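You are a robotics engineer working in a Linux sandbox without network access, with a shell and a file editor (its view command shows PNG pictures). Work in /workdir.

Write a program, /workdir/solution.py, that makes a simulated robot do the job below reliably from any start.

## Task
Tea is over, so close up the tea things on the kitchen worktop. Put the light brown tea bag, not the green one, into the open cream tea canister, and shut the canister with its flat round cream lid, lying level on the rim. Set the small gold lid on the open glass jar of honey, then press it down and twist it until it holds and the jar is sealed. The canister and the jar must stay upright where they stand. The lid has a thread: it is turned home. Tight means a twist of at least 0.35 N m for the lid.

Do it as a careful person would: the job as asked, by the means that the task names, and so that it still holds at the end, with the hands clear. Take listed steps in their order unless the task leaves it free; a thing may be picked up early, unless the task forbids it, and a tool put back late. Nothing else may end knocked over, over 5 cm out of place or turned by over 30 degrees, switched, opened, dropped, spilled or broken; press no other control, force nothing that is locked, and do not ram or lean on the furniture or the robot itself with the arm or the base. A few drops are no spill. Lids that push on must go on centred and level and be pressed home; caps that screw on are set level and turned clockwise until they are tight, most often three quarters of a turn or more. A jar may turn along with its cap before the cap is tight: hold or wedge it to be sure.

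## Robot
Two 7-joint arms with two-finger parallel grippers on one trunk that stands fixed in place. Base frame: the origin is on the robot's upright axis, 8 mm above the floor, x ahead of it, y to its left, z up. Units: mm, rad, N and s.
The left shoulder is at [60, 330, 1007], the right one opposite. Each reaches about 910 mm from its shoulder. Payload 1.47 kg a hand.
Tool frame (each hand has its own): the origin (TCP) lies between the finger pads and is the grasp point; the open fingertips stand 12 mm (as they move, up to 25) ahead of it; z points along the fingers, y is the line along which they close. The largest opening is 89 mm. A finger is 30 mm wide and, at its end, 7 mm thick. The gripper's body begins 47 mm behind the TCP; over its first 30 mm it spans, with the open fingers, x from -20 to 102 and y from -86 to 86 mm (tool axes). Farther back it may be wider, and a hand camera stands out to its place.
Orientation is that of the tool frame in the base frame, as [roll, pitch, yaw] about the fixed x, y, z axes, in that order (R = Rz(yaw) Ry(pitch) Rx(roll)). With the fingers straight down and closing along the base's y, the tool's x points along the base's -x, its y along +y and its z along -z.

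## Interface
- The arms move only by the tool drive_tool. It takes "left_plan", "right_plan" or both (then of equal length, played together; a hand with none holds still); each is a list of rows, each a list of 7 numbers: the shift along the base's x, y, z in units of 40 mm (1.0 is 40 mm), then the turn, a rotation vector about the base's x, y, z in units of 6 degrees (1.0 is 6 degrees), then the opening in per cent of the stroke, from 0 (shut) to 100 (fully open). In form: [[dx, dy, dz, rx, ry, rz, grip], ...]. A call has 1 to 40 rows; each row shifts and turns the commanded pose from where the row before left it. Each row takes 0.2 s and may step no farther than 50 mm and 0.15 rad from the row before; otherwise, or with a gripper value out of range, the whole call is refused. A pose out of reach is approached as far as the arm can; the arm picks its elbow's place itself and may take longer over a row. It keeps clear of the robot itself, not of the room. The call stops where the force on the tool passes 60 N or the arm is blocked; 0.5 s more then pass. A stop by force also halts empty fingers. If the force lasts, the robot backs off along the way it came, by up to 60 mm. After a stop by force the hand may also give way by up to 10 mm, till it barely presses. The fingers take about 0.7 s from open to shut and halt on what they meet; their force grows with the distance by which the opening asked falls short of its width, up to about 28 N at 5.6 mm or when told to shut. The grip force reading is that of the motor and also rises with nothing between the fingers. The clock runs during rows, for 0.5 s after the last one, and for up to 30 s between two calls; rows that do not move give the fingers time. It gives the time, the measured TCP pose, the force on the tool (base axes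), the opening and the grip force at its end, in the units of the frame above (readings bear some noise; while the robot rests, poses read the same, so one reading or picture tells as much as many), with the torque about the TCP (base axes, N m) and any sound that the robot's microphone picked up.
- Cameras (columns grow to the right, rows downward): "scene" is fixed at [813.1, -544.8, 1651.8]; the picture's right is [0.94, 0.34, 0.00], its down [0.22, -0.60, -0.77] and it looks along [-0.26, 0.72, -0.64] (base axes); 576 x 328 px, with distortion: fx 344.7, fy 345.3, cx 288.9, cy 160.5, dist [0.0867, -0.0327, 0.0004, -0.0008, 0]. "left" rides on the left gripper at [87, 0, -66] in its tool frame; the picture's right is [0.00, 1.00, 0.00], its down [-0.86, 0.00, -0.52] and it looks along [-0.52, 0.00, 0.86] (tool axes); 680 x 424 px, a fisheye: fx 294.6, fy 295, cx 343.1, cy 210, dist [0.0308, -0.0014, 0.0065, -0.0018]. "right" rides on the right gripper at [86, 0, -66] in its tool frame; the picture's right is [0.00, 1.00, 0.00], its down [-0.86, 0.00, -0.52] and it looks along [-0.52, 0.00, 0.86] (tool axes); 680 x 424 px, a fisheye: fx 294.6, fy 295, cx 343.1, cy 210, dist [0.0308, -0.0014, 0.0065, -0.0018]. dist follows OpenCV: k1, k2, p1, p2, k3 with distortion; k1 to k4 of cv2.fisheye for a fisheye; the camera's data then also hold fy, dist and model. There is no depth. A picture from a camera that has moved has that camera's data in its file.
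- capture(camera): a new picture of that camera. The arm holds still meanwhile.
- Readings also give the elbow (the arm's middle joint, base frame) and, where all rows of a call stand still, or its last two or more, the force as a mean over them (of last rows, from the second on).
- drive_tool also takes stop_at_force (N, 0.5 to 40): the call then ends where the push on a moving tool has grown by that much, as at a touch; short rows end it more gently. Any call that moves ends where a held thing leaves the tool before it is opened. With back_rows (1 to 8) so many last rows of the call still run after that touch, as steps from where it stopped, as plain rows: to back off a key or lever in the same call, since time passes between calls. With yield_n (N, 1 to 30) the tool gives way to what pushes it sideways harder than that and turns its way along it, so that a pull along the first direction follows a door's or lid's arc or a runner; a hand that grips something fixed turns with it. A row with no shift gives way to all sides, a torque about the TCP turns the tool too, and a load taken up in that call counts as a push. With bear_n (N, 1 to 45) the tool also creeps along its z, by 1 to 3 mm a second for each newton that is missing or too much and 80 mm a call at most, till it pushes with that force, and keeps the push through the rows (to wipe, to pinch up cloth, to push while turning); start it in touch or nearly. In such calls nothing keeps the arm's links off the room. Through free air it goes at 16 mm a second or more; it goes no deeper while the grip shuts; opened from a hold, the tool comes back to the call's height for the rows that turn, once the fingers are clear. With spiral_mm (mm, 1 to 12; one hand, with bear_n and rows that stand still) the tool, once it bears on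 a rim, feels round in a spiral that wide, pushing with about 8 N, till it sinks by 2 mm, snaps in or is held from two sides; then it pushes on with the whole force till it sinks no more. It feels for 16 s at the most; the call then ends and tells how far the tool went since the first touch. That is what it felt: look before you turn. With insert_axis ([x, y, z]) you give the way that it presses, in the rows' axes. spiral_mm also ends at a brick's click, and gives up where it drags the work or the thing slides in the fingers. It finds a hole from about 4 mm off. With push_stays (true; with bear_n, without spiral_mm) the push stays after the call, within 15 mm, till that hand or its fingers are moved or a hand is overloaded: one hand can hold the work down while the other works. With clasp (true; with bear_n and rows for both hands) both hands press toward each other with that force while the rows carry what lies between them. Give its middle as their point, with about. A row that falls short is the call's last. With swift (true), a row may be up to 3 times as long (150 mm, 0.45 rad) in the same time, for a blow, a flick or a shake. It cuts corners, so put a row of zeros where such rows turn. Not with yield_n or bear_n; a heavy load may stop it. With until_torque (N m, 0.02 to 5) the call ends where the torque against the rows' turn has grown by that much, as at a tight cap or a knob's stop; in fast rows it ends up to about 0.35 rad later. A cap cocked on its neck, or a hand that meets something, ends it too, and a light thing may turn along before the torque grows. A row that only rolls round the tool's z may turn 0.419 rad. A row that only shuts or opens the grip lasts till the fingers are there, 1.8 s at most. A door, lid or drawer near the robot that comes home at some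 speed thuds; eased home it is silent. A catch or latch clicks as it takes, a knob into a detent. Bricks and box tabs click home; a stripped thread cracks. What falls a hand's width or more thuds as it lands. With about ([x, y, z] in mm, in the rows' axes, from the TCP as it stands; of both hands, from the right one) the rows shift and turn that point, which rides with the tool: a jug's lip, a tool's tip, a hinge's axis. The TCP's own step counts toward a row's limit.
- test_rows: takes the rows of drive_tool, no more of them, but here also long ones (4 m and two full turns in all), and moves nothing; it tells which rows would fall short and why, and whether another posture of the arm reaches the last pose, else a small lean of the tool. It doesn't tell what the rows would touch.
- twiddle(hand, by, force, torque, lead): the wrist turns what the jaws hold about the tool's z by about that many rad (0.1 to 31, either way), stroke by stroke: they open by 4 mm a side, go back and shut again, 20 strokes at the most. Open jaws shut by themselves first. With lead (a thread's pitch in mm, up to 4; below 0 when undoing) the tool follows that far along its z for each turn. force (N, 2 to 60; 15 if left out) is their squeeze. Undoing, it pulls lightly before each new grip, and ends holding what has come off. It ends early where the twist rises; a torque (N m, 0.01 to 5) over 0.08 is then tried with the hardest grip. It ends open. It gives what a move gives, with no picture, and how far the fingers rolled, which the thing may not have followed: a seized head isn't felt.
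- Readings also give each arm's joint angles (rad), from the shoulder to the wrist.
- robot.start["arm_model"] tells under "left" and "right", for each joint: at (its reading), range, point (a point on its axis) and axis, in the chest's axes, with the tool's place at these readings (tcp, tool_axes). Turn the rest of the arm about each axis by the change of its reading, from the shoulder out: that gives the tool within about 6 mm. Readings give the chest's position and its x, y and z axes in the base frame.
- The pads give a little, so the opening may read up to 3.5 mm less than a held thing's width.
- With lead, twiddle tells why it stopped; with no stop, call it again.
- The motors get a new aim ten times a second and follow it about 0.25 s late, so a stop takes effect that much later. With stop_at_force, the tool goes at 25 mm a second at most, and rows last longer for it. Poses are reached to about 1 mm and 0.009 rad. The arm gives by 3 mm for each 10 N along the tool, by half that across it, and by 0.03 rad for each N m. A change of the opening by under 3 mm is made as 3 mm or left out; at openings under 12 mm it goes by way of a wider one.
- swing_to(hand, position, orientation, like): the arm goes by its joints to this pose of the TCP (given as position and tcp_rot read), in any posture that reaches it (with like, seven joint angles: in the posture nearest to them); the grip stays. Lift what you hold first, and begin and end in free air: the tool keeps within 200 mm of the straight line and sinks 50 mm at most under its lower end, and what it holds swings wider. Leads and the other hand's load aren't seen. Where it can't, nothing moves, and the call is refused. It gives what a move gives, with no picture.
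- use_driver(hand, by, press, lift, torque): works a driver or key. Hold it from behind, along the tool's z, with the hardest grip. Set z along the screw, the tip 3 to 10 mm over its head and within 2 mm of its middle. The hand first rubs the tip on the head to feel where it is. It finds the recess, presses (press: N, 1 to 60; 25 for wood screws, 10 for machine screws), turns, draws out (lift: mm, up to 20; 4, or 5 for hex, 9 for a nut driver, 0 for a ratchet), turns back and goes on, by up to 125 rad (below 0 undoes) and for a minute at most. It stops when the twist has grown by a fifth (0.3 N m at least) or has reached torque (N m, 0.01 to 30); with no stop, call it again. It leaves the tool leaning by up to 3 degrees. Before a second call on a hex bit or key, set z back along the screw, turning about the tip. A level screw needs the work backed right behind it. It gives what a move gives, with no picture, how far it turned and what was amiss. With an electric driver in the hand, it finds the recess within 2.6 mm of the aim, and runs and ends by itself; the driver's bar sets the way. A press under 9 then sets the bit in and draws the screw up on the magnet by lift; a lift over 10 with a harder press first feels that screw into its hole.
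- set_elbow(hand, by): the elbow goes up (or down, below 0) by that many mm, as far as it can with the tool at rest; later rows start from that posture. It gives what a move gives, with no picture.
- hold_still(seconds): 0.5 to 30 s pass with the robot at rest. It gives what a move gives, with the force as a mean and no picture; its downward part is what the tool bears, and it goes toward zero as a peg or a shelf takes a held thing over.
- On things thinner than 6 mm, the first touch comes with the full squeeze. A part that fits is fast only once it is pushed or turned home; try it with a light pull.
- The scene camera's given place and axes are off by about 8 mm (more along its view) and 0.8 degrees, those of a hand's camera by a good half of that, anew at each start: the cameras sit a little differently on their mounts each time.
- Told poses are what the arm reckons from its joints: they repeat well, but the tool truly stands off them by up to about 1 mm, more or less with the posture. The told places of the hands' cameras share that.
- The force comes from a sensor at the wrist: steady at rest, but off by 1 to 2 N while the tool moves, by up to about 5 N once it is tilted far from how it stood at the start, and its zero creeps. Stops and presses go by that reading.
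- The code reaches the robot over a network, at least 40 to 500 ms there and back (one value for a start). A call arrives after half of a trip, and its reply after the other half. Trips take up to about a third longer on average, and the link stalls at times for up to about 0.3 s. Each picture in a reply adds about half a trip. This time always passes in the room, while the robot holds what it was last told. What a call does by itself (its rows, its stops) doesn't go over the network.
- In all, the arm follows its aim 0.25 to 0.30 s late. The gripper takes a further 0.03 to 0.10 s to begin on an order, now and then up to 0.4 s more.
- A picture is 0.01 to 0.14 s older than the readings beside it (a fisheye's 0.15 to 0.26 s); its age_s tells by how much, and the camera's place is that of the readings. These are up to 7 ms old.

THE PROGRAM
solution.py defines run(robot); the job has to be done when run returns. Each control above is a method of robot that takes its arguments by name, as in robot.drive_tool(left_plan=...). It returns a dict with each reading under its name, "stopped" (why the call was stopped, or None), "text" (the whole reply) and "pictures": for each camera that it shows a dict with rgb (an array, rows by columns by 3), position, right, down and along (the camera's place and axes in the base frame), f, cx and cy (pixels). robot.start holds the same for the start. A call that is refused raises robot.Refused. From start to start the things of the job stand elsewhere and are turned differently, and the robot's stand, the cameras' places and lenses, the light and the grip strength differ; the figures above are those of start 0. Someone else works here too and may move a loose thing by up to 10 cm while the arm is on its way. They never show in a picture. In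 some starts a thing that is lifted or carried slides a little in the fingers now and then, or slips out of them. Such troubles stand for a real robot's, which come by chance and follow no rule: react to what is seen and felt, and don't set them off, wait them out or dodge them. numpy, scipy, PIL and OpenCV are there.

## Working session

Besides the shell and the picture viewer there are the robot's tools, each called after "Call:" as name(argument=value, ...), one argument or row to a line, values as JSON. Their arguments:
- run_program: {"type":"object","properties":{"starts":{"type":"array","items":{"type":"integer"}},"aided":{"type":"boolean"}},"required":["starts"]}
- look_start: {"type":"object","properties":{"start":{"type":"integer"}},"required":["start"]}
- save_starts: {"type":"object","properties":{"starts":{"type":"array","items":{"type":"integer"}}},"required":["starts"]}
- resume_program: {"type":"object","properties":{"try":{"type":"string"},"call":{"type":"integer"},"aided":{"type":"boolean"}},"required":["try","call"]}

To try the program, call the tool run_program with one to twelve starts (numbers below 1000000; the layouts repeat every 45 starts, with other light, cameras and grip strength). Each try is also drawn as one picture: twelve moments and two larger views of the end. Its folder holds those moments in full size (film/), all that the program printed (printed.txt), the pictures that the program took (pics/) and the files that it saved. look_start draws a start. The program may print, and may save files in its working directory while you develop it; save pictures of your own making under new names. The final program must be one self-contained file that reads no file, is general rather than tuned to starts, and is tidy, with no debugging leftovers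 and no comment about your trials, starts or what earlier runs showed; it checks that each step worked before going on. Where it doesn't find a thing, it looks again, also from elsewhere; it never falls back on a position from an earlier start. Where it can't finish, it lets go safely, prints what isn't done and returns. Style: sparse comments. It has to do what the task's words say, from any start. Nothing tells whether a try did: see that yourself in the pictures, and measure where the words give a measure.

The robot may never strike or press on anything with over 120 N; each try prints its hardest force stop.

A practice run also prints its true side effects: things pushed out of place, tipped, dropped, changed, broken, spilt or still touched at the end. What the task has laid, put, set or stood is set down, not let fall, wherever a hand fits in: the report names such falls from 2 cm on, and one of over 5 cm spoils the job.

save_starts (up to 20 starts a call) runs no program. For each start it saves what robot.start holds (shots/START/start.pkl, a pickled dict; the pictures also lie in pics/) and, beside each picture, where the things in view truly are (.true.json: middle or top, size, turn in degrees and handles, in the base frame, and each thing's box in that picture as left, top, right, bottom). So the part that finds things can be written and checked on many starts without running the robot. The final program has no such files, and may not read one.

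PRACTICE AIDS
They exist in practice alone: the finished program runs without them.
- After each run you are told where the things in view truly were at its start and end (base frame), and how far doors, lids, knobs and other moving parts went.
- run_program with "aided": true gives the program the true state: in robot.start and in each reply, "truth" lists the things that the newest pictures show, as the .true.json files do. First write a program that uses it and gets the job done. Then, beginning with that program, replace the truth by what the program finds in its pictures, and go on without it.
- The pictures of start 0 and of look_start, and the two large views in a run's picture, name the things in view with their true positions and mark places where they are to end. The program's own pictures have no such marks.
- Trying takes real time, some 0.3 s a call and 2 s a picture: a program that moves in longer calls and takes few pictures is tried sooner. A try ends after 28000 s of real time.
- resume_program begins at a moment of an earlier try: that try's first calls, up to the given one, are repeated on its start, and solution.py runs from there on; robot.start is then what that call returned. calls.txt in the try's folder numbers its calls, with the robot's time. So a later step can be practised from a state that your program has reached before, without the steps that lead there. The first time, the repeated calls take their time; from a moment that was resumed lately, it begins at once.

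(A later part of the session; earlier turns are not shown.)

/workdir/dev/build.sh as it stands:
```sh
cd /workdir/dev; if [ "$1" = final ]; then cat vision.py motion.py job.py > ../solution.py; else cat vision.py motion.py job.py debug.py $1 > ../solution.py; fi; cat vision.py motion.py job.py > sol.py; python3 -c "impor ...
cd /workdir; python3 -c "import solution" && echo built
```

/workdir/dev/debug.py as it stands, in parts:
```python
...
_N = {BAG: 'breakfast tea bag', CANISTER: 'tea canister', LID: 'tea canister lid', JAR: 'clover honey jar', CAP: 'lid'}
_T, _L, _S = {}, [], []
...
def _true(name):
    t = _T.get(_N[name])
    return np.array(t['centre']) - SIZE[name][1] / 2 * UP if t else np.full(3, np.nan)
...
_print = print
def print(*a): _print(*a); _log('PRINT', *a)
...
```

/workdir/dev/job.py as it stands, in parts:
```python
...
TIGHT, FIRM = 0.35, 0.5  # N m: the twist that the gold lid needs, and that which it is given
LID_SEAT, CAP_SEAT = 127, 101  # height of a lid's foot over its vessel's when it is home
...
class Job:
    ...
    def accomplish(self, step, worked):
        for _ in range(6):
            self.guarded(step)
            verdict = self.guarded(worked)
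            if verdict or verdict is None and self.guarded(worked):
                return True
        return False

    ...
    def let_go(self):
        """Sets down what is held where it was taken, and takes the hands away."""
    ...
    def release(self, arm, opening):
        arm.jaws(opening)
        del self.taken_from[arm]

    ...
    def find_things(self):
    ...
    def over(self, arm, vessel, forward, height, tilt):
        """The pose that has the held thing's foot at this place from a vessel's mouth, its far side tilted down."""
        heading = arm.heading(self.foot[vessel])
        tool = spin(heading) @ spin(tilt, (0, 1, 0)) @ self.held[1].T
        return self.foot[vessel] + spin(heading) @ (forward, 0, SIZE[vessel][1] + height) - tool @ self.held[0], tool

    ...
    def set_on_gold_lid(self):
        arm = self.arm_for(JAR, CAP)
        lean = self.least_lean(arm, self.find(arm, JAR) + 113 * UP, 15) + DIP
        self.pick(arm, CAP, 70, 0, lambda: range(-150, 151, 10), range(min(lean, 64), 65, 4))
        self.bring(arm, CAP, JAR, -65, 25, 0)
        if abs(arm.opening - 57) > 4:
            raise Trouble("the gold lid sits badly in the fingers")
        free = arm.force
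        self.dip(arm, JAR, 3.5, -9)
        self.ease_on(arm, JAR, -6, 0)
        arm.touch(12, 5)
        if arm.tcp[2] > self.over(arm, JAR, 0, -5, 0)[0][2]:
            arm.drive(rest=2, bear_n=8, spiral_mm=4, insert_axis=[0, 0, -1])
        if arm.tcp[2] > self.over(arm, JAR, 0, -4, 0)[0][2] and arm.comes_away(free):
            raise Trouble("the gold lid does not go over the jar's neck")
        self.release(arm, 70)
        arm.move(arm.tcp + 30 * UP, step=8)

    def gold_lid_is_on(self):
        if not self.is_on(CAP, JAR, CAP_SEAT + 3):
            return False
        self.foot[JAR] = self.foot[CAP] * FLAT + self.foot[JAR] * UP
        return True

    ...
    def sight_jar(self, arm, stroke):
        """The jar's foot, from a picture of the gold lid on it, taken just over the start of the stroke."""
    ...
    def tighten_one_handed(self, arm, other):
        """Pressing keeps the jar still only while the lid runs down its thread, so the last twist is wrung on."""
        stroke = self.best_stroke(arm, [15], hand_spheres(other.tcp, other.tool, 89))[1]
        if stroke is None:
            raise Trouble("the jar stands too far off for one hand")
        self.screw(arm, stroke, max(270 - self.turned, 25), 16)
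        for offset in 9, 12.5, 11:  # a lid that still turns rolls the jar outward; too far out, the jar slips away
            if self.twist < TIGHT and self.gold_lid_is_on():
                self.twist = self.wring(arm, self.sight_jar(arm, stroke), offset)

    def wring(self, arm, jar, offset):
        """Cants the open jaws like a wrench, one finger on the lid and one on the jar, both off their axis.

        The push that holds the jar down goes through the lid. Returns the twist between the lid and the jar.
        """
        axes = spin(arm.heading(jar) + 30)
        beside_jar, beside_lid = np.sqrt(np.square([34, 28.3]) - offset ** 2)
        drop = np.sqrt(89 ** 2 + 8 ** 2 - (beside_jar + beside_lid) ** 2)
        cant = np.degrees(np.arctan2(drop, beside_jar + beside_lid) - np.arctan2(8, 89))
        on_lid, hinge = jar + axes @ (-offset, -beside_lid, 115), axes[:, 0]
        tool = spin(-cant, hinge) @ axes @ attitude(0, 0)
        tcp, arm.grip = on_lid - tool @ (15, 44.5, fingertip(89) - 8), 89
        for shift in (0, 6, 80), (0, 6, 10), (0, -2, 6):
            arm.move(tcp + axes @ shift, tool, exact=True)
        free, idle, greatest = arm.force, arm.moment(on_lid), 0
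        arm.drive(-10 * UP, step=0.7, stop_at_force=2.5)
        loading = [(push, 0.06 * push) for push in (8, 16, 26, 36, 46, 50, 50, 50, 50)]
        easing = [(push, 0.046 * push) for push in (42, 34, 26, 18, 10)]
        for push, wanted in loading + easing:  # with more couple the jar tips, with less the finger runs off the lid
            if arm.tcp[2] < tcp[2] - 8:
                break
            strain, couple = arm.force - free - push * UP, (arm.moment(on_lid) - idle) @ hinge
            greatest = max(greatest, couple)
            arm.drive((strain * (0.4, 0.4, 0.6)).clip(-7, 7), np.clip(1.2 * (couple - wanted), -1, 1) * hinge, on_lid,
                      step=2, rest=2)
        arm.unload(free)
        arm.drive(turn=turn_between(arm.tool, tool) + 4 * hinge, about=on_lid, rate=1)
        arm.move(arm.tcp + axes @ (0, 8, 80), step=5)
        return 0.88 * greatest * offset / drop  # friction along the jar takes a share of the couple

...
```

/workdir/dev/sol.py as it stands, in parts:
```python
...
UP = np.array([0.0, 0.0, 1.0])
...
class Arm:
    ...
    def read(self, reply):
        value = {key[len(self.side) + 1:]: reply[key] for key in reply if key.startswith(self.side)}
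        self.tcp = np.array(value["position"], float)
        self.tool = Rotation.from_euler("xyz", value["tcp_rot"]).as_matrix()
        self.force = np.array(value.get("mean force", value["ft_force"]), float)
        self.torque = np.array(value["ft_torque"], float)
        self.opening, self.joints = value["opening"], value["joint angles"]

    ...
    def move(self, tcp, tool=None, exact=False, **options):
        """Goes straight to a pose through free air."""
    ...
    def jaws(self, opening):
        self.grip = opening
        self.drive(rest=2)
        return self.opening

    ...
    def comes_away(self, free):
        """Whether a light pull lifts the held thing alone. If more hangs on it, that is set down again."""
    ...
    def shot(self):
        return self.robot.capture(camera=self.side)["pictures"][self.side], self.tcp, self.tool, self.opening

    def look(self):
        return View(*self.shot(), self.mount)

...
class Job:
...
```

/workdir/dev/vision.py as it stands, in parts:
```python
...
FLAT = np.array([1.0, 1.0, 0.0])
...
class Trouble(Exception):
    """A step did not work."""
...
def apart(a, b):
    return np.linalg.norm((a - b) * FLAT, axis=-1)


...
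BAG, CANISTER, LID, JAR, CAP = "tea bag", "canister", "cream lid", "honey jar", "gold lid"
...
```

Call:
resume_program(
  try="124_start221806",
  call=191,
  aided=true,
)

```text
start 221806: the program crashed; ended at 299 s after 1 calls; force stops 0; side effects: s clover honey jar/cap is still touched; picture: runs/137_start221806/film.png
truly, at the start (base frame, mm): breakfast tea bag middle [615.0, -384.0, 914.0], turned -50.0 degrees; tea canister middle [715.0, -470.0, 978.0], turned -50.0 degrees; tea canister lid middle [750.0, -310.0, 924.0], turned -50.0 degrees; clover honey jar middle [504.0, -610.0, 967.0], turned 160.0 degrees
truly, at the end (base frame, mm): breakfast tea bag middle [723.0, -472.0, 918.0], turned 78.0 degrees; tea canister middle [723.0, -473.0, 978.0], turned -51.0 degrees; tea canister lid middle [724.0, -473.0, 1051.0], turned -63.0 degrees; clover honey jar middle [502.0, -609.0, 967.0], turned 161.0 degrees; lid middle [501.0, -609.0, 1025.0], turned -32.0 degrees; large glass board middle [348.0, -687.0, 908.0], turned -50.0 degrees; white jug middle [635.0, -825.0, 1011.0], turned 30.0 degrees; white mug middle [797.0, -629.0, 990.0], turned -145.0 degrees; brown mug middle [776.0, -649.0, 1180.0], turned -120.0 degrees; grey mug middle [781.0, -729.0, 1080.0], turned -45.0 degrees; mug tree middle [811.0, -684.0, 1081.0], turned -50.0 degrees; kitchen roll middle [524.0, -958.0, 1021.0], turned -50.0 degrees; small glass board middle [724.0, -372.0, 908.0], turned -50.0 degrees; desert magnet middle [316.0, -473.0, 706.0], turned -140.0 degrees; glacier magnet middle [174.0, -592.0, 736.0], turned -140.0 degrees
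truly, parts that move: front right ring knob turns from 0 (shut) to 165 (open) degrees: 0 at the start, 0 to 0 on the way, 0 at the end; back right ring knob turns from 0 (shut) to 165 (open) degrees: 0 at the start, 0 to 0 on the way, 0 at the end; top oven dial turns from 0 (shut) to 200 (open) degrees: 0 at the start, 0 to 0 on the way, 0 at the end; kettle lid turns from 0 (shut) to 82 (open) degrees: -0 at the start, -0 to -0 on the way, -0 at the end; cutlery unit right drawer slides from 0 (shut) to 417 (open) mm: 0 at the start, 0 to 0 on the way, 0 at the end; cutlery unit left drawer slides from 0 (shut) to 417 (open) mm: 0 at the start, 0 to 0 on the way, 0 at the end
Traceback (most recent call last):
  File "solution.py", line 3, in run
    print(r['right_position'], r['right_ft_force'], r['right_opening'])
          ~^^^^^^^^^^^^^^^^^^
KeyError: 'right_position'
```

```bash
cd /workdir/dev; cat > x18.py <<'E'

def _tr(arm, tag):
    r = arm.robot.capture(camera='right')
    t = {t['name']: t for t in r['truth']}; j, l = t.get('clover honey jar'), t.get('lid')
    print(tag, arm.tcp, arm.force, arm.opening, j and (j['centre'], j['tilt']), l and (l['centre'], l['tilt']))
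def run(robot):
    job = Job(robot); arm = job.arms[1]; arm.grip = 0
    _tr(arm, 'start')
    arm.jaws(70); _tr(arm, 'open')
    for i in range(3):
        arm.move(arm.tcp + 10 * UP, step=8); _tr(arm, 'up')
E
sh build.sh x18.py
```

```text
built
```

Call:
resume_program(
  try="124_start221806",
  call=191,
  aided=true,
)

```text
start 221806: the program ran to its end; ended at 305 s after 9 calls; force stops 0; side effects: none; picture: runs/138_start221806/film.png
truly, at the start (base frame, mm): breakfast tea bag middle [615.0, -384.0, 914.0], turned -50.0 degrees; tea canister middle [715.0, -470.0, 978.0], turned -50.0 degrees; tea canister lid middle [750.0, -310.0, 924.0], turned -50.0 degrees; clover honey jar middle [504.0, -610.0, 967.0], turned 160.0 degrees
truly, at the end (base frame, mm): tea canister middle [723.0, -473.0, 978.0], turned -51.0 degrees; tea canister lid middle [724.0, -473.0, 1051.0], turned -63.0 degrees; clover honey jar middle [502.0, -609.0, 967.0], turned 161.0 degrees; lid middle [507.0, -615.0, 1026.0], turned -32.0 degrees; large glass board middle [348.0, -687.0, 908.0], turned -50.0 degrees; white jug middle [635.0, -825.0, 1011.0], turned 30.0 degrees; brown mug middle [776.0, -649.0, 1180.0], turned -120.0 degrees; white mug middle [797.0, -629.0, 990.0], turned -145.0 degrees; grey mug middle [781.0, -729.0, 1080.0], turned -45.0 degrees; mug tree middle [811.0, -684.0, 1081.0], turned -50.0 degrees; kitchen roll middle [524.0, -958.0, 1021.0], turned -50.0 degrees; small glass board middle [724.0, -372.0, 908.0], turned -50.0 degrees; desert magnet middle [316.0, -473.0, 706.0], turned -140.0 degrees; coffee canister middle [611.0, -819.0, 1438.0], turned -140.0 degrees
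start [ 507.8 -613.6 1033.9] [-0.4 -0.6 -0.4] 56.8 ([502.0, -609.0, 967.0], 0) ([501.0, -609.0, 1025.0], 6)
open [ 507.8 -613.6 1033.9] [-0.3 -0.5 -1.1] 69.5 ([502.0, -609.0, 967.0], 0) ([507.0, -615.0, 1026.0], 22)
up [ 507.7 -613.6 1044. ] [-0.4 -0.5 -1.5] 69.5 ([502.0, -609.0, 967.0], 0) ([507.0, -615.0, 1026.0], 22)
up [ 507.5 -613.7 1053.9] [-0.2 -0.4 -1.3] 69.5 ([502.0, -609.0, 967.0], 0) ([507.0, -615.0, 1026.0], 22)
up [ 507.5 -613.5 1063.7] [-0.2 -0.5 -1.4] 69.5 ([502.0, -609.0, 967.0], 0) ([507.0, -615.0, 1026.0], 22)
```

```bash
cd /workdir/dev; cp job.py job_v124.py; grep -n "^def refine" -A26 vision.py; python3 - <<'E'
s=open('job.py').read()
s=s.replace('''        if arm.tcp[2] > self.over(arm, JAR, 0, -4, 0)[0][2] and arm.comes_away(free):
            raise Trouble("the gold lid does not go over the jar's neck")
        self.release(arm, 70)
        arm.move(arm.tcp + 30 * UP, step=8)
''','''        if arm.tcp[2] > self.over(arm, JAR, 0, -4, 0)[0][2] or self.topples_when_freed(arm):
            arm.jaws(0)
            if arm.comes_away(free):
                raise Trouble("the gold lid does not go over the jar's neck")
        self.release(arm, 70)
        arm.move(arm.tcp + 30 * UP, step=8)

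    def topples_when_freed(self, arm):
        seat = (arm.tcp + arm.tool @ self.held[0]) * FLAT + (self.foot[JAR][2] + CAP_SEAT + 3) * UP
        held_at = refine([arm.look()], CAP, seat, 0, 2)[0]
        arm.jaws(70)
        foot, _, shares = refine([arm.look()], CAP, held_at, 0, 2)
        return shares[0] < 0.4 or apart(foot, held_at) > 3
''')
s=s.replace('''        for offset in 9, 12.5, 11:  # a lid that still turns rolls the jar outward; too far out, the jar slips away
            if self.twist < TIGHT and self.gold_lid_is_on():
                self.twist = self.wring(arm, self.sight_jar(arm, stroke), offset)
''','''        offset, wide = 9, cycle((13, 12))  # a lid that still turns rolls the jar outward; too far out, it slips away
        for _ in range(5):
            if self.twist < TIGHT and self.gold_lid_is_on():
                self.twist = self.wring(arm, self.sight_jar(arm, stroke), offset)
                offset = next(wide) if self.twist > 0.22 else 9
''')
s=s.replace('''        loading = [(push, 0.06 * push) for push in (8, 16, 26, 36, 46, 50, 50, 50, 50)]
        easing = [(push, 0.046 * push) for push in (42, 34, 26, 18, 10)]
''','''        loading = [(push, 0.058 * push) for push in (8, 16, 26, 36, 46)] + [(55, 2.75)] * 10
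        easing = [(push, 0.046 * push) for push in (47, 39, 31, 24, 17, 10)]
''')
s=s.replace("return 0.88 * greatest","return 0.76 * greatest")
open('job.py','w').write(s)
E
cat > x3.py <<'E'

_rel = lambda: (_T['lid']['yaw'] - _T[_N[JAR]]['yaw']) % 360
_W, _R0 = [], [0]
_d1, _w1, _t1 = Arm.drive, Job.wring, Job.topples_when_freed
def _d2(self, *a, **k):
    r = _d1(self, *a, **k)
    if k.get('step') == 2 and k.get('rest') == 2:
        _W.append(0)
        if len(_W) in (7, 11, 15, 18):
            self.shot(); _W[-1] = '%d/%d' % ((_R0[0] - _rel()) % 360, _T[_N[JAR]]['tilt'])
    return r
def _w2(self, arm, jar, offset):
    _W.clear(); a = (_R0[0] - _rel()) % 360; r = _w1(self, arm, jar, offset)
    _print(' w%s' % offset, '%d:' % a, *[w for w in _W if w], 'n%d %.2f' % (len(_W), r), end=';'); return r
def _t2(self, arm):
    global refine
    f, got = refine, []
    refine = lambda *a: got.append(f(*a)) or got[-1]
    r = _t1(self, arm); refine = f
    _print('top', r, '%.1f %.2f %.2f' % (apart(got[0][0], got[1][0]), got[0][2][0], got[1][2][0]), end=';'); return r
Arm.drive, Job.wring, Job.topples_when_freed = _d2, _w2, _t2
def _run(robot):
    job = Job(robot)
    job.find_things()
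    if job.accomplish(job.set_on_gold_lid, job.gold_lid_is_on):
        _R0[0], p0 = _rel(), _true(JAR)
        if ONE: Job.plan_hold = lambda *a: None
        print(job.accomplish(job.tighten_gold_lid, lambda: job.gold_lid_is_on() and job.twist >= TIGHT), 'turn', (_R0[0] - _rel()) % 360, 'moved %.0f' % apart(p0, _true(JAR)))
    job.let_go()
ONE = True
E
cat > x18.py <<'E'

def run(robot):
    global refine
    job = Job(robot); arm = job.arms[1]; arm.grip = 0
    arm.shot(); job.foot[JAR] = _true(JAR); job.held = (_true(CAP) + (2, -1, 0) - arm.tcp) @ arm.tool, None
    f, got = refine, []
    refine = lambda *a: got.append(f(*a)) or got[-1]
    print(job.topples_when_freed(arm), got)
    print(arm.jaws(0), arm.comes_away(np.array([-0.2, -0.7, -1.3])))
    arm.shot(); print(_T['lid'], _T[_N[JAR]]['centre'], arm.opening)
E
sh build.sh x18.py
```

```text
273:def refine(views, name, foot, yaw, play=3.0):
274-    """Foot, yaw and edge shares of an upright thing; play is how freely its height may change."""
275-    x, shares = fit(views, lambda x, view: edges(name, x[:3], spin(x[3]), view),
276-                    [*foot, yaw], [10, 10, play, 10 if name == BAG else 0.01])
277-    return x[:3], x[3], shares
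278-
279-
280-def colour_fits(view, name, foot):
281-    height, reach = {BAG: (6, 12), CANISTER: (134, 26), LID: (26, 26), JAR: (58, 15), CAP: (15, 15)}[name]
282-    (red, green, blue), uneven, seen = view.tint(foot + height * UP, reach)
283-    return seen > 0.7 and {BAG: green > 0.15 and blue - green > 0.15 and 0.008 < uneven < 0.06,
284-                           CANISTER: green > -0.45 and blue - green > 0,
285-                           LID: green > 0.25 and blue - green > 0.15 and uneven < 0.06,
286-                           JAR: green < 0.1 and red - green > -0.22,
287-                           CAP: green > 0.08 and uneven < 0.12}[name]
288-
289-
290-def sharpness(view, foot, yaw):
291-    """The step in colour across the faintest side of a square."""
292-    image, _ = view.rectify(foot + 5 * UP + np.array([SQUARE + out * SIDES for out in range(-3, 5)]) @ spin(yaw).T)
293-    steps = np.linalg.norm(image[2:] - image[:-2], axis=2).max(0)
294-    return np.median(steps.reshape(4, -1), axis=1).min()
295-
296-
297-def detect(views, name, centre, reach):
298-    """All that has a thing's shape and colour near centre: (quality, foot, yaw), the best first."""
299-    found = []
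built
```

Call:
resume_program(
  try="124_start221806",
  call=191,
  aided=true,
)

```text
start 221806: the program ran to its end; ended at 309 s after 10 calls; force stops 0; side effects: s clover honey jar/cap is still touched; picture: runs/139_start221806/film.png
truly, at the start (base frame, mm): breakfast tea bag middle [615.0, -384.0, 914.0], turned -50.0 degrees; tea canister middle [715.0, -470.0, 978.0], turned -50.0 degrees; tea canister lid middle [750.0, -310.0, 924.0], turned -50.0 degrees; clover honey jar middle [504.0, -610.0, 967.0], turned 160.0 degrees
truly, at the end (base frame, mm): tea canister middle [723.0, -473.0, 978.0], turned -51.0 degrees; tea canister lid middle [724.0, -473.0, 1051.0], turned -63.0 degrees; clover honey jar middle [502.0, -608.0, 967.0], turned 161.0 degrees; lid middle [506.0, -612.0, 1039.0], turned -23.0 degrees; large glass board middle [348.0, -687.0, 908.0], turned -50.0 degrees; white jug middle [635.0, -825.0, 1011.0], turned 30.0 degrees; brown mug middle [776.0, -649.0, 1180.0], turned -120.0 degrees; white mug middle [797.0, -629.0, 990.0], turned -145.0 degrees; grey mug middle [781.0, -729.0, 1080.0], turned -45.0 degrees; mug tree middle [811.0, -684.0, 1081.0], turned -50.0 degrees; kitchen roll middle [524.0, -958.0, 1021.0], turned -50.0 degrees; small glass board middle [724.0, -372.0, 908.0], turned -50.0 degrees; desert magnet middle [316.0, -473.0, 706.0], turned -140.0 degrees; coffee canister middle [611.0, -819.0, 1438.0], turned -140.0 degrees
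True [(array([ 503.2, -609.6, 1014.3]), np.float64(-1.2246231706454922e-08), array([0.5])), (array([ 504. , -610.2, 1014.1]), np.float64(2.8990725260692587e-09), array([0.4]))]
58.5 True
{'name': 'lid', 'centre': [506.0, -612.0, 1039.0], 'size': [58.0, 57.0, 15.0], 'yaw': -23.0, 'tilt': 23, 'foot_top_z': [1018.0, 1061.0]} [502.0, -608.0, 967.0] 58.5
```

```bash
cd /workdir/dev; sed -n 297,330p vision.py; grep -n "^def candidates" -A22 vision.py; grep -n "^class View" -A50 vision.py; ls ../runs/139_start221806/pics; cat t_cap.py
```

```text
def detect(views, name, centre, reach):
    """All that has a thing's shape and colour near centre: (quality, foot, yaw), the best first."""
    found = []
    for score, foot, yaw in candidates(views, name, centre, reach):
        top = foot + SIZE[name][1] * UP
        steep = sorted(views, key=lambda view: -unit(view.eye - foot)[2] * view.tint(top, 20)[2])[:3]
        if any(colour_fits(view, name, foot) for view in steep[:2]):
            foot, yaw, shares = refine(steep, name, foot, yaw, 3 if len(steep) > 1 else 0.3)
            if shares.max() <= LEAST_SHARE[name]:
                continue
            if name != BAG:
                found.append((score * shares.max(), foot, yaw))
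            elif score * shares[:2].mean() > SURE_BAG or sharpness(steep[shares.argmax()], foot, yaw) > 0.08:
                found.append((score * shares[:2].mean(), foot, yaw))
    return sorted(found, key=lambda item: -item[0])


def fit_tilted(views, name, foot, axes, about, spread):
    """Foot, axes and edge share of a thing that may have shifted and tilted (in its own axes) about a point."""
    def pose(x):
        turn = spin(1, axes[:, :2] @ x[3:])
        return about + turn @ (foot - about) + axes @ x[:3], turn @ axes

    x, shares = fit(views, lambda x, view: close_edges(name, *pose(x), view), np.zeros(5), spread, (8, 5, 3, 2))
    return *pose(x), shares.mean()


def floor_hue(view, foot):
    """How red and dark the inside of the canister is, place by place."""
    grid = plane(foot + 6 * UP, 44, 1)
    hue = view.rectify(grid)[0] @ np.float32([1, -1.3, 0])
    return cv2.GaussianBlur(hue, (0, 0), 2.5)[apart(grid, foot) < 38.9]
226:def candidates(views, name, centre, reach, cell=2.0):
227-    """Yields the likeliest places (score, foot, yaw) of a thing that stands at the centre's height."""
228-    grid = plane(centre, reach + SIZE[name][0], cell)
229-    yaws = np.arange(0, 90, 7.5) if name == BAG else [0]
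230-    total, weight = np.zeros((2, len(yaws), *grid.shape[:2]))
231-    for view, (outline, normals, height, sign) in product(views, EDGES[name]):
232-        signed, unsigned, free = edge_field(view, grid + height * UP)
233-        steep = unit(view.eye - grid)[..., 2] ** 4
234-        for i, yaw in enumerate(yaws):
235-            cells, outward = outline @ spin(yaw).T / cell, normals @ spin(yaw).T @ (1, 1j, 0)
236-            score, seen = along_outline(unsigned, cells, outward ** 2), along_outline(free, cells, 1)
237-            if sign:
238-                score = (score + along_outline(signed, cells, -sign * outward)) / 2
239-            total[i] += steep * seen * score
240-            weight[i] += steep * seen * np.maximum(seen, 0.8) + 0.02 / len(views)
241-    scores = total / weight
242-    for _ in range(12):
243-        i, row, column = np.unravel_index(scores.argmax(), scores.shape)
244-        if scores[i, row, column] < LEAST_SCORE[name]:
245-            return
246-        yield scores[i, row, column], grid[row, column], yaws[i]
247-        scores[:, apart(grid, grid[row, column]) < 15] = -1
248-
74:class View:
75-    """A hand camera's picture. mount corrects the camera's told pose: a shift and a turn in its own axes."""
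76-
77-    def __init__(self, picture, tcp, tool, opening, mount=None):
78-        self.lens, self.tcp, self.tool, self.opening = picture, tcp, tool, opening
79-        self.rgb = cv2.GaussianBlur(np.float32(picture["rgb"]), (0, 0), 0.6)
80-        self.eye = np.array(picture["position"], float)
81-        self.axes = np.array([picture[k] for k in ("right", "down", "along")], float).T
82-        self.free = np.zeros(self.rgb.shape[:2], np.float32)
83-        cv2.circle(self.free[3:-50], (int(picture["cx"]), int(picture["cy"])), int(1.1 * picture["f"]), 1, -1)
84-        if mount is not None:
85-            self.eye, self.axes = self.eye + self.axes @ mount[:3], self.axes @ spin(1, mount[3:])
86-            self.hide_fingers()
87-        room = np.log(self.rgb[::4, ::4][self.free[::4, ::4] > 0] + 30)
88-        warmth = room[:, 0] - room[:, 2]
89-        self.wood = np.median(room[warmth >= np.percentile(warmth, 80)], axis=0)
90-
91-    def hide_fingers(self):
92-        plate = [(-1, 1), (8, 1), (15, -12), (15, -40), (-1, -40)]
93-        knuckle = [(5, -36), (45, -55), (45, -70), (-10, -70)]
94-        for side, part in product((1, -1), (plate, knuckle)):
95-            corners = [(x, side * (self.opening / 2 + y), fingertip(self.opening) + z)
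96-                       for x in (-16, 16) for y, z in part]
97-            pixels = self.project(self.tcp + corners @ self.tool.T)
98-            cv2.fillConvexPoly(self.free, cv2.convexHull(np.int32(pixels)), 0)
99-
100-    def project(self, points):
101-        q = (points - self.eye) @ self.axes
102-        r = np.hypot(q[..., 0], q[..., 1]) + 1e-9
103-        t = np.minimum(np.arctan2(r, q[..., 2]), 1.5)
104-        s = t * np.polyval([*self.lens["dist"][3::-1], 1], t * t) / r
105-        return q[..., :2] * s[..., None] * (self.lens["f"], self.lens["fy"]) + (self.lens["cx"], self.lens["cy"])
106-
107-    def sample(self, pixels):
108-        """The colours at a 2D array of pixels, and which of them show the room."""
109-        pixels = np.float32(pixels)
110-        return (cv2.remap(self.rgb, pixels, None, cv2.INTER_LINEAR),
111-                cv2.remap(self.free, pixels, None, cv2.INTER_NEAREST))
112-
113-    def rectify(self, grid):
114-        rgb, free = self.sample(self.project(grid))
115-        return np.log(rgb + 30), free
116-
117-    def tint(self, centre, reach):
118-        """A patch's log colour against the worktop's wood, its unevenness and the share of it in view."""
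119-        image, free = self.rectify(plane(centre, reach, reach / 6))
120-        patch = image[free == free.max()]
121-        return np.median(patch, axis=0) - self.wood, patch[:, 1].std(), free.mean()
122-
123-
124-def plane(centre, reach, cell):
228_right.json
228_right.png
229_right.json
229_right.png
231_right.json
231_right.png
237_right.json
237_right.png
import glob,re,sys,numpy as np
v=lambda l,k:np.array(l.split(f' {k} [')[1].split(']')[0].split(),float)
for r in sorted(sum([glob.glob(f'/workdir/runs/{a}_start*') for a in sys.argv[1:]],[])):
    L=open(r+'/log.txt').read().split('\n');out=[];on=False
    for l in L:
        if l.startswith('HELD gold'): e=l.split('err')[1];out=[re.sub(r'\s+',' ',e)]
        if l.startswith('STILL honey') : out.append(re.sub(r'\s+',' ',l.split('err')[1]))
        m=re.match(r'[lr] (touch<ease_on<set|ease_on<set|touch<set_on|set_on_gold)',l)
        if m: out.append({'touch<ease_on<set':'t','ease_on<set':'e','touch<set_on':'T','set_on_gold':'S'}[m[1]]+'%.0f/%.0f%s'%(v(l,'d')[2],v(l,'F')[2],'!' if l.split(']')[-1].strip() else ''))
        if out and (l.startswith('CALL release [a') or 'neck' in l): print(r.split('start')[1],*out,'X' if 'neck' in l else re.sub(r'[a-zA-Z() \[\]]','',l));out=[]
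```

```bash
cd /workdir/dev; python3 - <<'E'
import glob
from PIL import Image
fs=[f for f in sorted(glob.glob('/workdir/runs/139_start221806/pics/*.png'))][-3:-1]
m=Image.new('RGB',(1360,424))
for i,f in enumerate(fs): m.paste(Image.open(f),(680*i,0))
m.save('o.png')
E
```

```text
(no output)
```

View /workdir/dev/o.png

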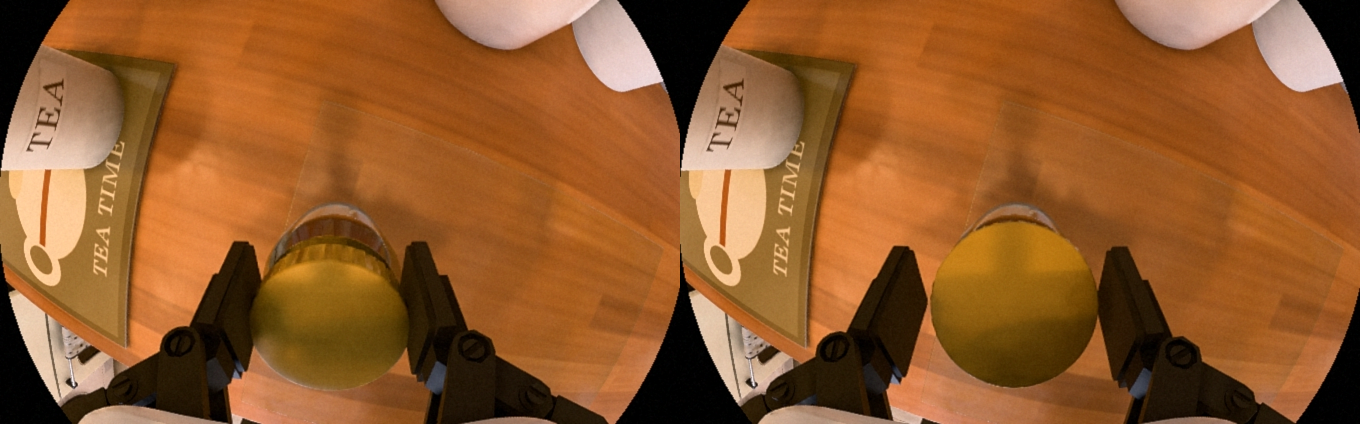

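```bash
cd /workdir/dev; sed -i "s/got\[1\]\[2\]\[0\]), end=';'); return r/got[1][2][0]), end=';'); return False/" x3.py; sh build.sh x3.py
```

```text
built
```

Call:
run_program(
  starts=[721,757,766,802,811,847,856,892,901,111061],
  aided=true,
)

```text
start 721: the program ran to its end; ended at 409 s after 229 calls; force stops 0; side effects: none; picture: runs/140_start721/film.png
truly, at the start (base frame, mm): breakfast tea bag middle [616.0, -384.0, 914.0], turned -50.0 degrees; tea canister middle [715.0, -470.0, 978.0], turned -50.0 degrees; tea canister lid middle [750.0, -310.0, 924.0], turned -50.0 degrees; clover honey jar middle [504.0, -610.0, 967.0], turned 161.0 degrees
truly, at the end (base frame, mm): breakfast tea bag middle [616.0, -384.0, 914.0], turned -50.0 degrees; tea canister middle [715.0, -470.0, 978.0], turned -50.0 degrees; tea canister lid middle [750.0, -310.0, 924.0], turned -50.0 degrees; clover honey jar middle [490.0, -604.0, 967.0], turned 153.0 degrees; lid middle [490.0, -604.0, 1020.0], turned 50.0 degrees
truly, parts that move: front right ring knob turns from 0 (shut) to 165 (open) degrees: 0 at the start, 0 to 0 on the way, 0 at the end; back right ring knob turns from 0 (shut) to 165 (open) degrees: 0 at the start, 0 to 0 on the way, 0 at the end; top oven dial turns from 0 (shut) to 200 (open) degrees: 0 at the start, 0 to 0 on the way, 0 at the end
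top False 1.2 0.90 0.93; w9 269: 270/2 269/2 269/1 270/0 n21 0.31; w13 270: 270/2 270/4 270/4 270/4 n21 0.42;True turn 270.0 moved 13

start 757: the program ran to its end; ended at 388 s after 235 calls; force stops 0; side effects: none; picture: runs/140_start757/film.png
truly, at the start (base frame, mm): breakfast tea bag middle [577.0, -369.0, 919.0], turned -47.0 degrees; tea canister middle [681.0, -450.0, 983.0], turned -47.0 degrees; tea canister lid middle [708.0, -288.0, 928.0], turned -47.0 degrees; clover honey jar middle [496.0, -667.0, 972.0], turned -79.0 degrees
truly, at the end (base frame, mm): breakfast tea bag middle [577.0, -369.0, 919.0], turned -47.0 degrees; tea canister middle [681.0, -450.0, 983.0], turned -47.0 degrees; tea canister lid middle [708.0, -288.0, 928.0], turned -47.0 degrees; clover honey jar middle [485.0, -664.0, 972.0], turned -84.0 degrees; lid middle [485.0, -664.0, 1024.0], turned 61.0 degrees
truly, parts that move: front right ring knob turns from 0 (shut) to 165 (open) degrees: 0 at the start, 0 to 0 on the way, 0 at the end; top oven dial turns from 0 (shut) to 200 (open) degrees: 0 at the start, 0 to 0 on the way, 0 at the end
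top False 0.1 0.93 0.96; w9 269: 270/1 271/2 270/2 270/2 n21 0.30; w13 270: 271/2 271/3 270/4 270/4 n21 0.40;True turn 270.0 moved 9

start 766: the program ran to its end; ended at 370 s after 230 calls; force stops 0; side effects: none; picture: runs/140_start766/film.png
truly, at the start (base frame, mm): breakfast tea bag middle [615.0, -384.0, 914.0], turned -50.0 degrees; tea canister middle [715.0, -470.0, 978.0], turned -50.0 degrees; tea canister lid middle [750.0, -310.0, 924.0], turned -50.0 degrees; clover honey jar middle [504.0, -610.0, 967.0], turned 160.0 degrees
truly, at the end (base frame, mm): breakfast tea bag middle [615.0, -384.0, 914.0], turned -50.0 degrees; tea canister middle [715.0, -470.0, 978.0], turned -50.0 degrees; tea canister lid middle [750.0, -310.0, 924.0], turned -50.0 degrees; clover honey jar middle [498.0, -598.0, 967.0], turned 147.0 degrees; lid middle [498.0, -598.0, 1020.0], turned 44.0 degrees
truly, parts that move: front right ring knob turns from 0 (shut) to 165 (open) degrees: 0 at the start, 0 to 0 on the way, 0 at the end; back right ring knob turns from 0 (shut) to 165 (open) degrees: 0 at the start, 0 to 0 on the way, 0 at the end; top oven dial turns from 0 (shut) to 200 (open) degrees: 0 at the start, 0 to 0 on the way, 0 at the end
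top False 0.5 0.88 0.85; w9 248: 270/0 270/1 271/2 271/2 n21 0.28; w13 270: 271/2 270/3 271/4 271/3 n21 0.40;True turn 271.0 moved 12

start 802: the program ran to its end; ended at 410 s after 253 calls; force stops 0; side effects: none; picture: runs/140_start802/film.png
truly, at the start (base frame, mm): breakfast tea bag middle [578.0, -369.0, 919.0], turned -47.0 degrees; tea canister middle [681.0, -450.0, 983.0], turned -47.0 degrees; tea canister lid middle [708.0, -288.0, 928.0], turned -47.0 degrees; clover honey jar middle [496.0, -667.0, 972.0], turned -79.0 degrees
truly, at the end (base frame, mm): breakfast tea bag middle [578.0, -369.0, 919.0], turned -47.0 degrees; tea canister middle [681.0, -450.0, 983.0], turned -47.0 degrees; tea canister lid middle [708.0, -288.0, 928.0], turned -47.0 degrees; clover honey jar middle [497.0, -659.0, 972.0], turned -94.0 degrees; lid middle [497.0, -659.0, 1024.0], turned 51.0 degrees
truly, parts that move: front right ring knob turns from 0 (shut) to 165 (open) degrees: 0 at the start, 0 to 0 on the way, 0 at the end; top oven dial turns from 0 (shut) to 200 (open) degrees: 0 at the start, 0 to 0 on the way, 0 at the end; kettle lid turns from 0 (shut) to 82 (open) degrees: -0 at the start, -0 to -0 on the way, -0 at the end; cutlery unit right drawer slides from 0 (shut) to 417 (open) mm: 0 at the start, 0 to 0 on the way, 0 at the end
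top False 0.4 0.94 0.97; w9 248: 270/1 270/2 270/3 269/3 n21 0.29; w13 269: 269/3 269/5 270/6 269/7 n21 0.38;True turn 269.0 moved 6

start 811: the program ran to its end; ended at 355 s after 197 calls; force stops 0; side effects: none; picture: runs/140_start811/film.png
truly, at the start (base frame, mm): breakfast tea bag middle [615.0, -384.0, 914.0], turned -50.0 degrees; tea canister middle [715.0, -470.0, 978.0], turned -50.0 degrees; tea canister lid middle [750.0, -310.0, 924.0], turned -50.0 degrees; clover honey jar middle [504.0, -610.0, 967.0], turned 160.0 degrees
truly, at the end (base frame, mm): breakfast tea bag middle [615.0, -384.0, 914.0], turned -50.0 degrees; tea canister middle [715.0, -470.0, 978.0], turned -50.0 degrees; tea canister lid middle [750.0, -310.0, 924.0], turned -50.0 degrees; clover honey jar middle [533.0, -608.0, 967.0], turned 148.0 degrees; lid middle [533.0, -608.0, 1020.0], turned 47.0 degrees
truly, parts that move: front right ring knob turns from 0 (shut) to 165 (open) degrees: 0 at the start, 0 to 0 on the way, 0 at the end; back right ring knob turns from 0 (shut) to 165 (open) degrees: 0 at the start, 0 to 0 on the way, 0 at the end; top oven dial turns from 0 (shut) to 200 (open) degrees: 0 at the start, 0 to 0 on the way, 0 at the end
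top False 0.8 0.96 0.97; w9 246: 263/0 n8 0.26; w13 269: 269/0 n7 0.40;True turn 269.0 moved 29

start 847: the program ran to its end; ended at 363 s after 222 calls; force stops 0; side effects: none; picture: runs/140_start847/film.png
truly, at the start (base frame, mm): breakfast tea bag middle [578.0, -369.0, 919.0], turned -47.0 degrees; tea canister middle [681.0, -450.0, 983.0], turned -47.0 degrees; tea canister lid middle [708.0, -288.0, 928.0], turned -47.0 degrees; clover honey jar middle [496.0, -667.0, 972.0], turned -79.0 degrees
truly, at the end (base frame, mm): breakfast tea bag middle [578.0, -369.0, 919.0], turned -47.0 degrees; tea canister middle [681.0, -450.0, 983.0], turned -47.0 degrees; tea canister lid middle [708.0, -288.0, 928.0], turned -47.0 degrees; clover honey jar middle [491.0, -667.0, 972.0], turned -94.0 degrees; lid middle [491.0, -667.0, 1024.0], turned 50.0 degrees
truly, parts that move: front right ring knob turns from 0 (shut) to 165 (open) degrees: 0 at the start, 0 to 0 on the way, 0 at the end; top oven dial turns from 0 (shut) to 200 (open) degrees: 0 at the start, 0 to 0 on the way, 0 at the end
top False 0.6 0.95 1.00; w9 262: 270/1 269/1 269/1 269/0 n21 0.30; w13 269: 270/2 269/3 270/4 270/5 n21 0.41;True turn 270.0 moved 4

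start 856: the program ran to its end; ended at 362 s after 224 calls; force stops 0; side effects: none; picture: runs/140_start856/film.png
truly, at the start (base frame, mm): breakfast tea bag middle [615.0, -384.0, 914.0], turned -50.0 degrees; tea canister middle [715.0, -470.0, 978.0], turned -50.0 degrees; tea canister lid middle [750.0, -310.0, 924.0], turned -50.0 degrees; clover honey jar middle [504.0, -610.0, 967.0], turned 160.0 degrees
truly, at the end (base frame, mm): breakfast tea bag middle [615.0, -384.0, 914.0], turned -50.0 degrees; tea canister middle [715.0, -470.0, 978.0], turned -50.0 degrees; tea canister lid middle [750.0, -310.0, 924.0], turned -50.0 degrees; clover honey jar middle [503.0, -601.0, 967.0], turned 151.0 degrees; lid middle [503.0, -601.0, 1020.0], turned 47.0 degrees
truly, parts that move: front right ring knob turns from 0 (shut) to 165 (open) degrees: 0 at the start, 0 to 0 on the way, 0 at the end; back right ring knob turns from 0 (shut) to 165 (open) degrees: 0 at the start, 0 to 0 on the way, 0 at the end; top oven dial turns from 0 (shut) to 200 (open) degrees: 0 at the start, 0 to 0 on the way, 0 at the end
top False 0.1 0.92 0.95; w9 247: 268/0 270/0 269/1 270/0 n21 0.30; w13 269: 270/3 269/4 270/4 270/4 n21 0.39;True turn 270.0 moved 8

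start 892: the program ran to its end; ended at 373 s after 235 calls; force stops 0; side effects: none; picture: runs/140_start892/film.png
truly, at the start (base frame, mm): breakfast tea bag middle [578.0, -369.0, 919.0], turned -47.0 degrees; tea canister middle [681.0, -450.0, 983.0], turned -47.0 degrees; tea canister lid middle [708.0, -288.0, 928.0], turned -47.0 degrees; clover honey jar middle [496.0, -667.0, 972.0], turned -79.0 degrees
truly, at the end (base frame, mm): breakfast tea bag middle [578.0, -369.0, 919.0], turned -47.0 degrees; tea canister middle [681.0, -450.0, 983.0], turned -47.0 degrees; tea canister lid middle [708.0, -288.0, 928.0], turned -47.0 degrees; clover honey jar middle [484.0, -664.0, 972.0], turned -90.0 degrees; lid middle [484.0, -664.0, 1024.0], turned 55.0 degrees
truly, parts that move: front right ring knob turns from 0 (shut) to 165 (open) degrees: 0 at the start, 0 to 0 on the way, 0 at the end; top oven dial turns from 0 (shut) to 200 (open) degrees: 0 at the start, 0 to 0 on the way, 0 at the end; dial turns from 0 (shut) to 355 (open) degrees: 0 at the start, 0 to 0 on the way, 0 at the end
top False 0.0 0.93 0.98; w9 271: 271/1 271/2 271/2 271/2 n21 0.29; w13 270: 271/2 271/3 271/3 271/3 n21 0.41;True turn 271.0 moved 10

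start 901: the program ran to its end; ended at 389 s after 232 calls; force stops 0; side effects: none; picture: runs/140_start901/film.png
truly, at the start (base frame, mm): breakfast tea bag middle [615.0, -384.0, 914.0], turned -50.0 degrees; tea canister middle [715.0, -470.0, 978.0], turned -50.0 degrees; tea canister lid middle [750.0, -310.0, 924.0], turned -50.0 degrees; clover honey jar middle [504.0, -610.0, 967.0], turned 160.0 degrees
truly, at the end (base frame, mm): breakfast tea bag middle [615.0, -384.0, 914.0], turned -50.0 degrees; tea canister middle [715.0, -470.0, 978.0], turned -50.0 degrees; tea canister lid middle [750.0, -310.0, 924.0], turned -50.0 degrees; clover honey jar middle [496.0, -600.0, 967.0], turned 155.0 degrees; lid middle [496.0, -600.0, 1020.0], turned 54.0 degrees
truly, parts that move: front right ring knob turns from 0 (shut) to 165 (open) degrees: 0 at the start, 0 to 0 on the way, 0 at the end; back right ring knob turns from 0 (shut) to 165 (open) degrees: 0 at the start, 0 to 0 on the way, 0 at the end; top oven dial turns from 0 (shut) to 200 (open) degrees: 0 at the start, 0 to 0 on the way, 0 at the end
top False 0.4 0.85 0.93; w9 265: 269/2 269/2 270/3 270/2 n21 0.31; w13 269: 270/3 269/3 269/5 269/3 n21 0.41;True turn 269.0 moved 10

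start 111061: the program ran to its end; ended at 353 s after 228 calls; force stops 0; side effects: none; picture: runs/140_start111061/film.png
truly, at the start (base frame, mm): breakfast tea bag middle [615.0, -384.0, 914.0], turned -50.0 degrees; tea canister middle [715.0, -470.0, 978.0], turned -50.0 degrees; tea canister lid middle [750.0, -310.0, 924.0], turned -50.0 degrees; clover honey jar middle [504.0, -610.0, 967.0], turned 160.0 degrees
truly, at the end (base frame, mm): breakfast tea bag middle [615.0, -384.0, 914.0], turned -50.0 degrees; tea canister middle [715.0, -470.0, 978.0], turned -50.0 degrees; tea canister lid middle [750.0, -310.0, 924.0], turned -50.0 degrees; clover honey jar middle [502.0, -606.0, 967.0], turned 145.0 degrees; lid middle [502.0, -606.0, 1020.0], turned 46.0 degrees
truly, parts that move: front right ring knob turns from 0 (shut) to 165 (open) degrees: 0 at the start, 0 to 0 on the way, 0 at the end; back right ring knob turns from 0 (shut) to 165 (open) degrees: 0 at the start, 0 to 0 on the way, 0 at the end; top oven dial turns from 0 (shut) to 200 (open) degrees: 0 at the start, 0 to 0 on the way, 0 at the end
top False 0.3 0.86 0.86; w9 244: 260/1 263/1 264/1 265/0 n21 0.31; w13 266: 265/3 266/4 265/4 266/3 n21 0.40;True turn 266.0 moved 4
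```

```bash
cd /workdir; grep -E "wring|sight_jar \(" runs/140_start811/log.txt | sed -E 's/<[a-z_<]*//; s/ G [0-9.]+ q \[[^]]*\]//; s/ +/ /g' | cut -c1-130; grep -E "^SHOT" runs/140_start811/log.txt | tail -12 | grep -o "honey jar.*" | cut -c1-50
```

```text
CALL sight_jar (array([-0.4, -1.1, 2.1]), [np.float64(0.9204799309372902)])
CALL sight_jar (array([ 0.7, -1. , 2.1]), [np.float64(0.9519611754351192)])
r move p [ 478.5 -591.4 1080.1] d [-24.3 15.3 -1.5] F [0.2 0.8 0.3] Tz -0.01 op 88.8 
r move p [ 478.2 -592. 1010.1] d [ -0.3 -0.6 -70. ] F [0. 1.2 0.3] Tz 0.01 op 88.8 
r move p [ 478.2 -600.3 1005.6] d [ 0. -8.3 -4.5] F [0.3 1.5 0.1] Tz -0.02 op 88.8 
r wring p [ 478.2 -600.2 998.1] d [ 0. 0.1 -7.5] F [-0.2 0.6 0.6] Tz 0.02 op 88.8 d): the force on the tool changed by as mu
r wring p [ 478.2 -600.6 997.5] d [ 0. -0.4 -0.6] F [-0.5 1.2 7.7] Tz 0.03 op 89.2 
r wring p [ 479.7 -600.6 996.9] d [ 1.5 0. -0.6] F [-2.3 1.4 16.6] Tz 0.08 op 89.6 
r wring p [ 479.5 -600.8 996.2] d [-0.2 -0.2 -0.7] F [-3.7 2.8 25.1] Tz 0.09 op 90.0 
r wring p [ 479.4 -600.5 995.3] d [-0.1 0.3 -0.9] F [-5.2 2.7 37.4] Tz 0.08 op 90.0 
r wring p [ 479.3 -600.5 994.4] d [-0.1 0. -0.9] F [-4.3 2.9 44.5] Tz 0.07 op 90.4 
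r wring p [ 479. -600.3 993.3] d [-0.3 0.2 -1.1] F [-4.8 3.2 54.4] Tz 0.00 op 90.4 
r wring p [ 478. -600. 992.8] d [-1. 0.3 -0.5] F [-3.8 2.1 53.5] Tz -0.04 op 90.4 
r wring p [ 476.2 -599.7 991.4] d [-1.8 0.3 -1.4] F [-2.9 2. 54.6] Tz -0.07 op 90.0 
r unload p [ 465.3 -600.9 970.3] d [-10.9 -1.2 -21.1] F [ 0. 0.9 -0.2] Tz 0.00 op 88.8 
r wring p [ 466.1 -592.4 976.5] d [0.8 8.5 6.2] F [0.4 0.4 0.4] Tz -0.03 op 88.8 
r move p [ 466.5 -583.8 1055.7] d [ 0.4 8.6 79.2] F [ 0.2 0.6 -0.1] Tz -0.01 op 88.8 
CALL wring 9:26
CALL sight_jar (array([-0.1, -0.9, 2.1]), [np.float64(0.9583333333333334)])
r move p [ 490.2 -593.4 1078.1] d [-28.9 15.4 -3.5] F [-0.3 0.6 0. ] Tz 0.05 op 88.8 
r move p [ 490.4 -593.7 1007.9] d [ 0.2 -0.3 -70.2] F [0. 0.8 0. ] Tz 0.02 op 88.8 
r move p [ 490.2 -602.2 1005.1] d [-0.2 -8.5 -2.8] F [0.2 1.7 0.1] Tz 0.02 op 88.8 
r move p [ 490. -601.8 1004.1] d [-0.2 0.4 -1. ] F [-0.1 1.1 0.3] Tz 0.02 op 88.8 
r wring p [ 490.2 -601.5 997. ] d [ 0.2 0.3 -7.1] F [0.3 1. 0.3] Tz -0.01 op 88.8 d): the force on the tool changed by as mu
r wring p [ 490.7 -601.9 995.8] d [ 0.5 -0.4 -1.2] F [-0.5 0.6 7.3] Tz 0.02 op 89.2 
r wring p [ 491.7 -602. 995. ] d [ 1. -0.1 -0.8] F [-2.7 2.4 16.2] Tz 0.06 op 89.6 
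r wring p [ 492.4 -602. 994.4] d [ 0.7 0. -0.6] F [-4. 1.5 27.3] Tz 0.09 op 90.0 
r wring p [ 492.7 -601.5 994. ] d [ 0.3 0.5 -0.4] F [-5.6 2.7 38.3] Tz 0.13 op 90.4 
r wring p [ 492.2 -600.7 993.3] d [-0.5 0.8 -0.7] F [-5. 3.7 45.5] Tz 0.11 op 90.4 
r wring p [ 491.6 -599.5 992.3] d [-0.6 1.2 -1. ] F [-5.3 2.8 54.4] Tz 0.09 op 90.8 
r wring p [ 480.6 -601. 962.9] d [-11. -1.5 -29.4] F [-1.6 1.4 24.4] Tz 0.01 op 88.8 
r unload p [ 480.6 -600.6 972.6] d [0. 0.4 9.7] F [-0.1 1.1 -0.5] Tz 0.00 op 88.8 
r wring p [ 481.3 -592.8 977.5] d [0.7 7.8 4.9] F [-0.1 1.1 -0.6] Tz 0.04 op 88.8 
r move p [ 481.2 -584.4 1057.6] d [-0.1 8.4 80.1] F [-0.1 0.9 -0.5] Tz 0.03 op 88.8 
CALL wring 13:40
honey jar:[504.0, -609.0, 967.0]/160.0/0 gold lid:
honey jar:[504.0, -609.0, 967.0]/160.0/0 gold lid:
honey jar:[501.0, -606.0, 967.0]/142.0/0 gold lid:
honey jar:[501.0, -606.0, 967.0]/142.0/0 gold lid:
honey jar:[501.0, -606.0, 967.0]/142.0/0 gold lid:
honey jar:[506.0, -608.0, 967.0]/144.0/0 gold lid:
honey jar:[518.0, -608.0, 967.0]/147.0/0 gold lid:
honey jar:[518.0, -608.0, 967.0]/147.0/0 gold lid:
honey jar:[518.0, -608.0, 967.0]/147.0/0 gold lid:
honey jar:[533.0, -608.0, 967.0]/148.0/0 gold lid:
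honey jar:[533.0, -608.0, 967.0]/148.0/0 gold lid:
honey jar:[533.0, -608.0, 967.0]/148.0/0 gold lid:
```

```bash
cd /workdir/dev; python3 - <<'E'
s=open('job.py').read()
s=s.replace('''        loading = [(push, 0.058 * push) for push in (8, 16, 26, 36, 46)] + [(55, 2.75)] * 10
        easing = [(push, 0.046 * push) for push in (47, 39, 31, 24, 17, 10)]
        for push, wanted in loading + easing:  # with more couple the jar tips, with less the finger runs off the lid
''','''        lever = (beside_lid + np.sqrt(25 ** 2 - offset ** 2)) / 1000  # with more the jar tips, with less the finger slips
        for push in 8, 16, 26, 36, 46, *[56] * 12, 47, 39, 31, 24, 17, 10:
''').replace("np.clip(1.2 * (couple - wanted), -1, 1) * hinge, on_lid,\n                      step=2, rest=2)","np.clip(1.2 * (couple - lever * push), -1, 1) * hinge,\n                      on_lid, step=2, rest=2)")
open('job.py','w').write(s)
E
cat > x16.py <<'E'

def _tr(arm, tag):
    r = arm.robot.capture(camera='right')
    t = {t['name']: t for t in r['truth']}; j, l = t.get('clover honey jar'), t.get('lid')
    for k in t: _T[k] = t[k]
    _print(tag, 't%d' % j['tilt'], int(l['yaw'] - j['yaw']) % 360, end='; ')
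def run(robot):
    job = Job(robot); arm = job.arms[1]
    d0, n = Arm.drive, [0]
    def d(self, *a, **k):
        r = d0(self, *a, **k)
        if k.get('step') == 2:
            n[0] += 1
            if n[0] in (6, 11, 17, 19): _tr(self, '%d %.0f' % (n[0], self.force[2]))
        return r
    Arm.drive = d
    for offset in 12,:
        arm.shot()
        _tr(arm, '%.2f' % job.wring(arm, _true(JAR) - 0.8 * UP, offset))
E
sh build.sh x16.py
```

```text
built
```

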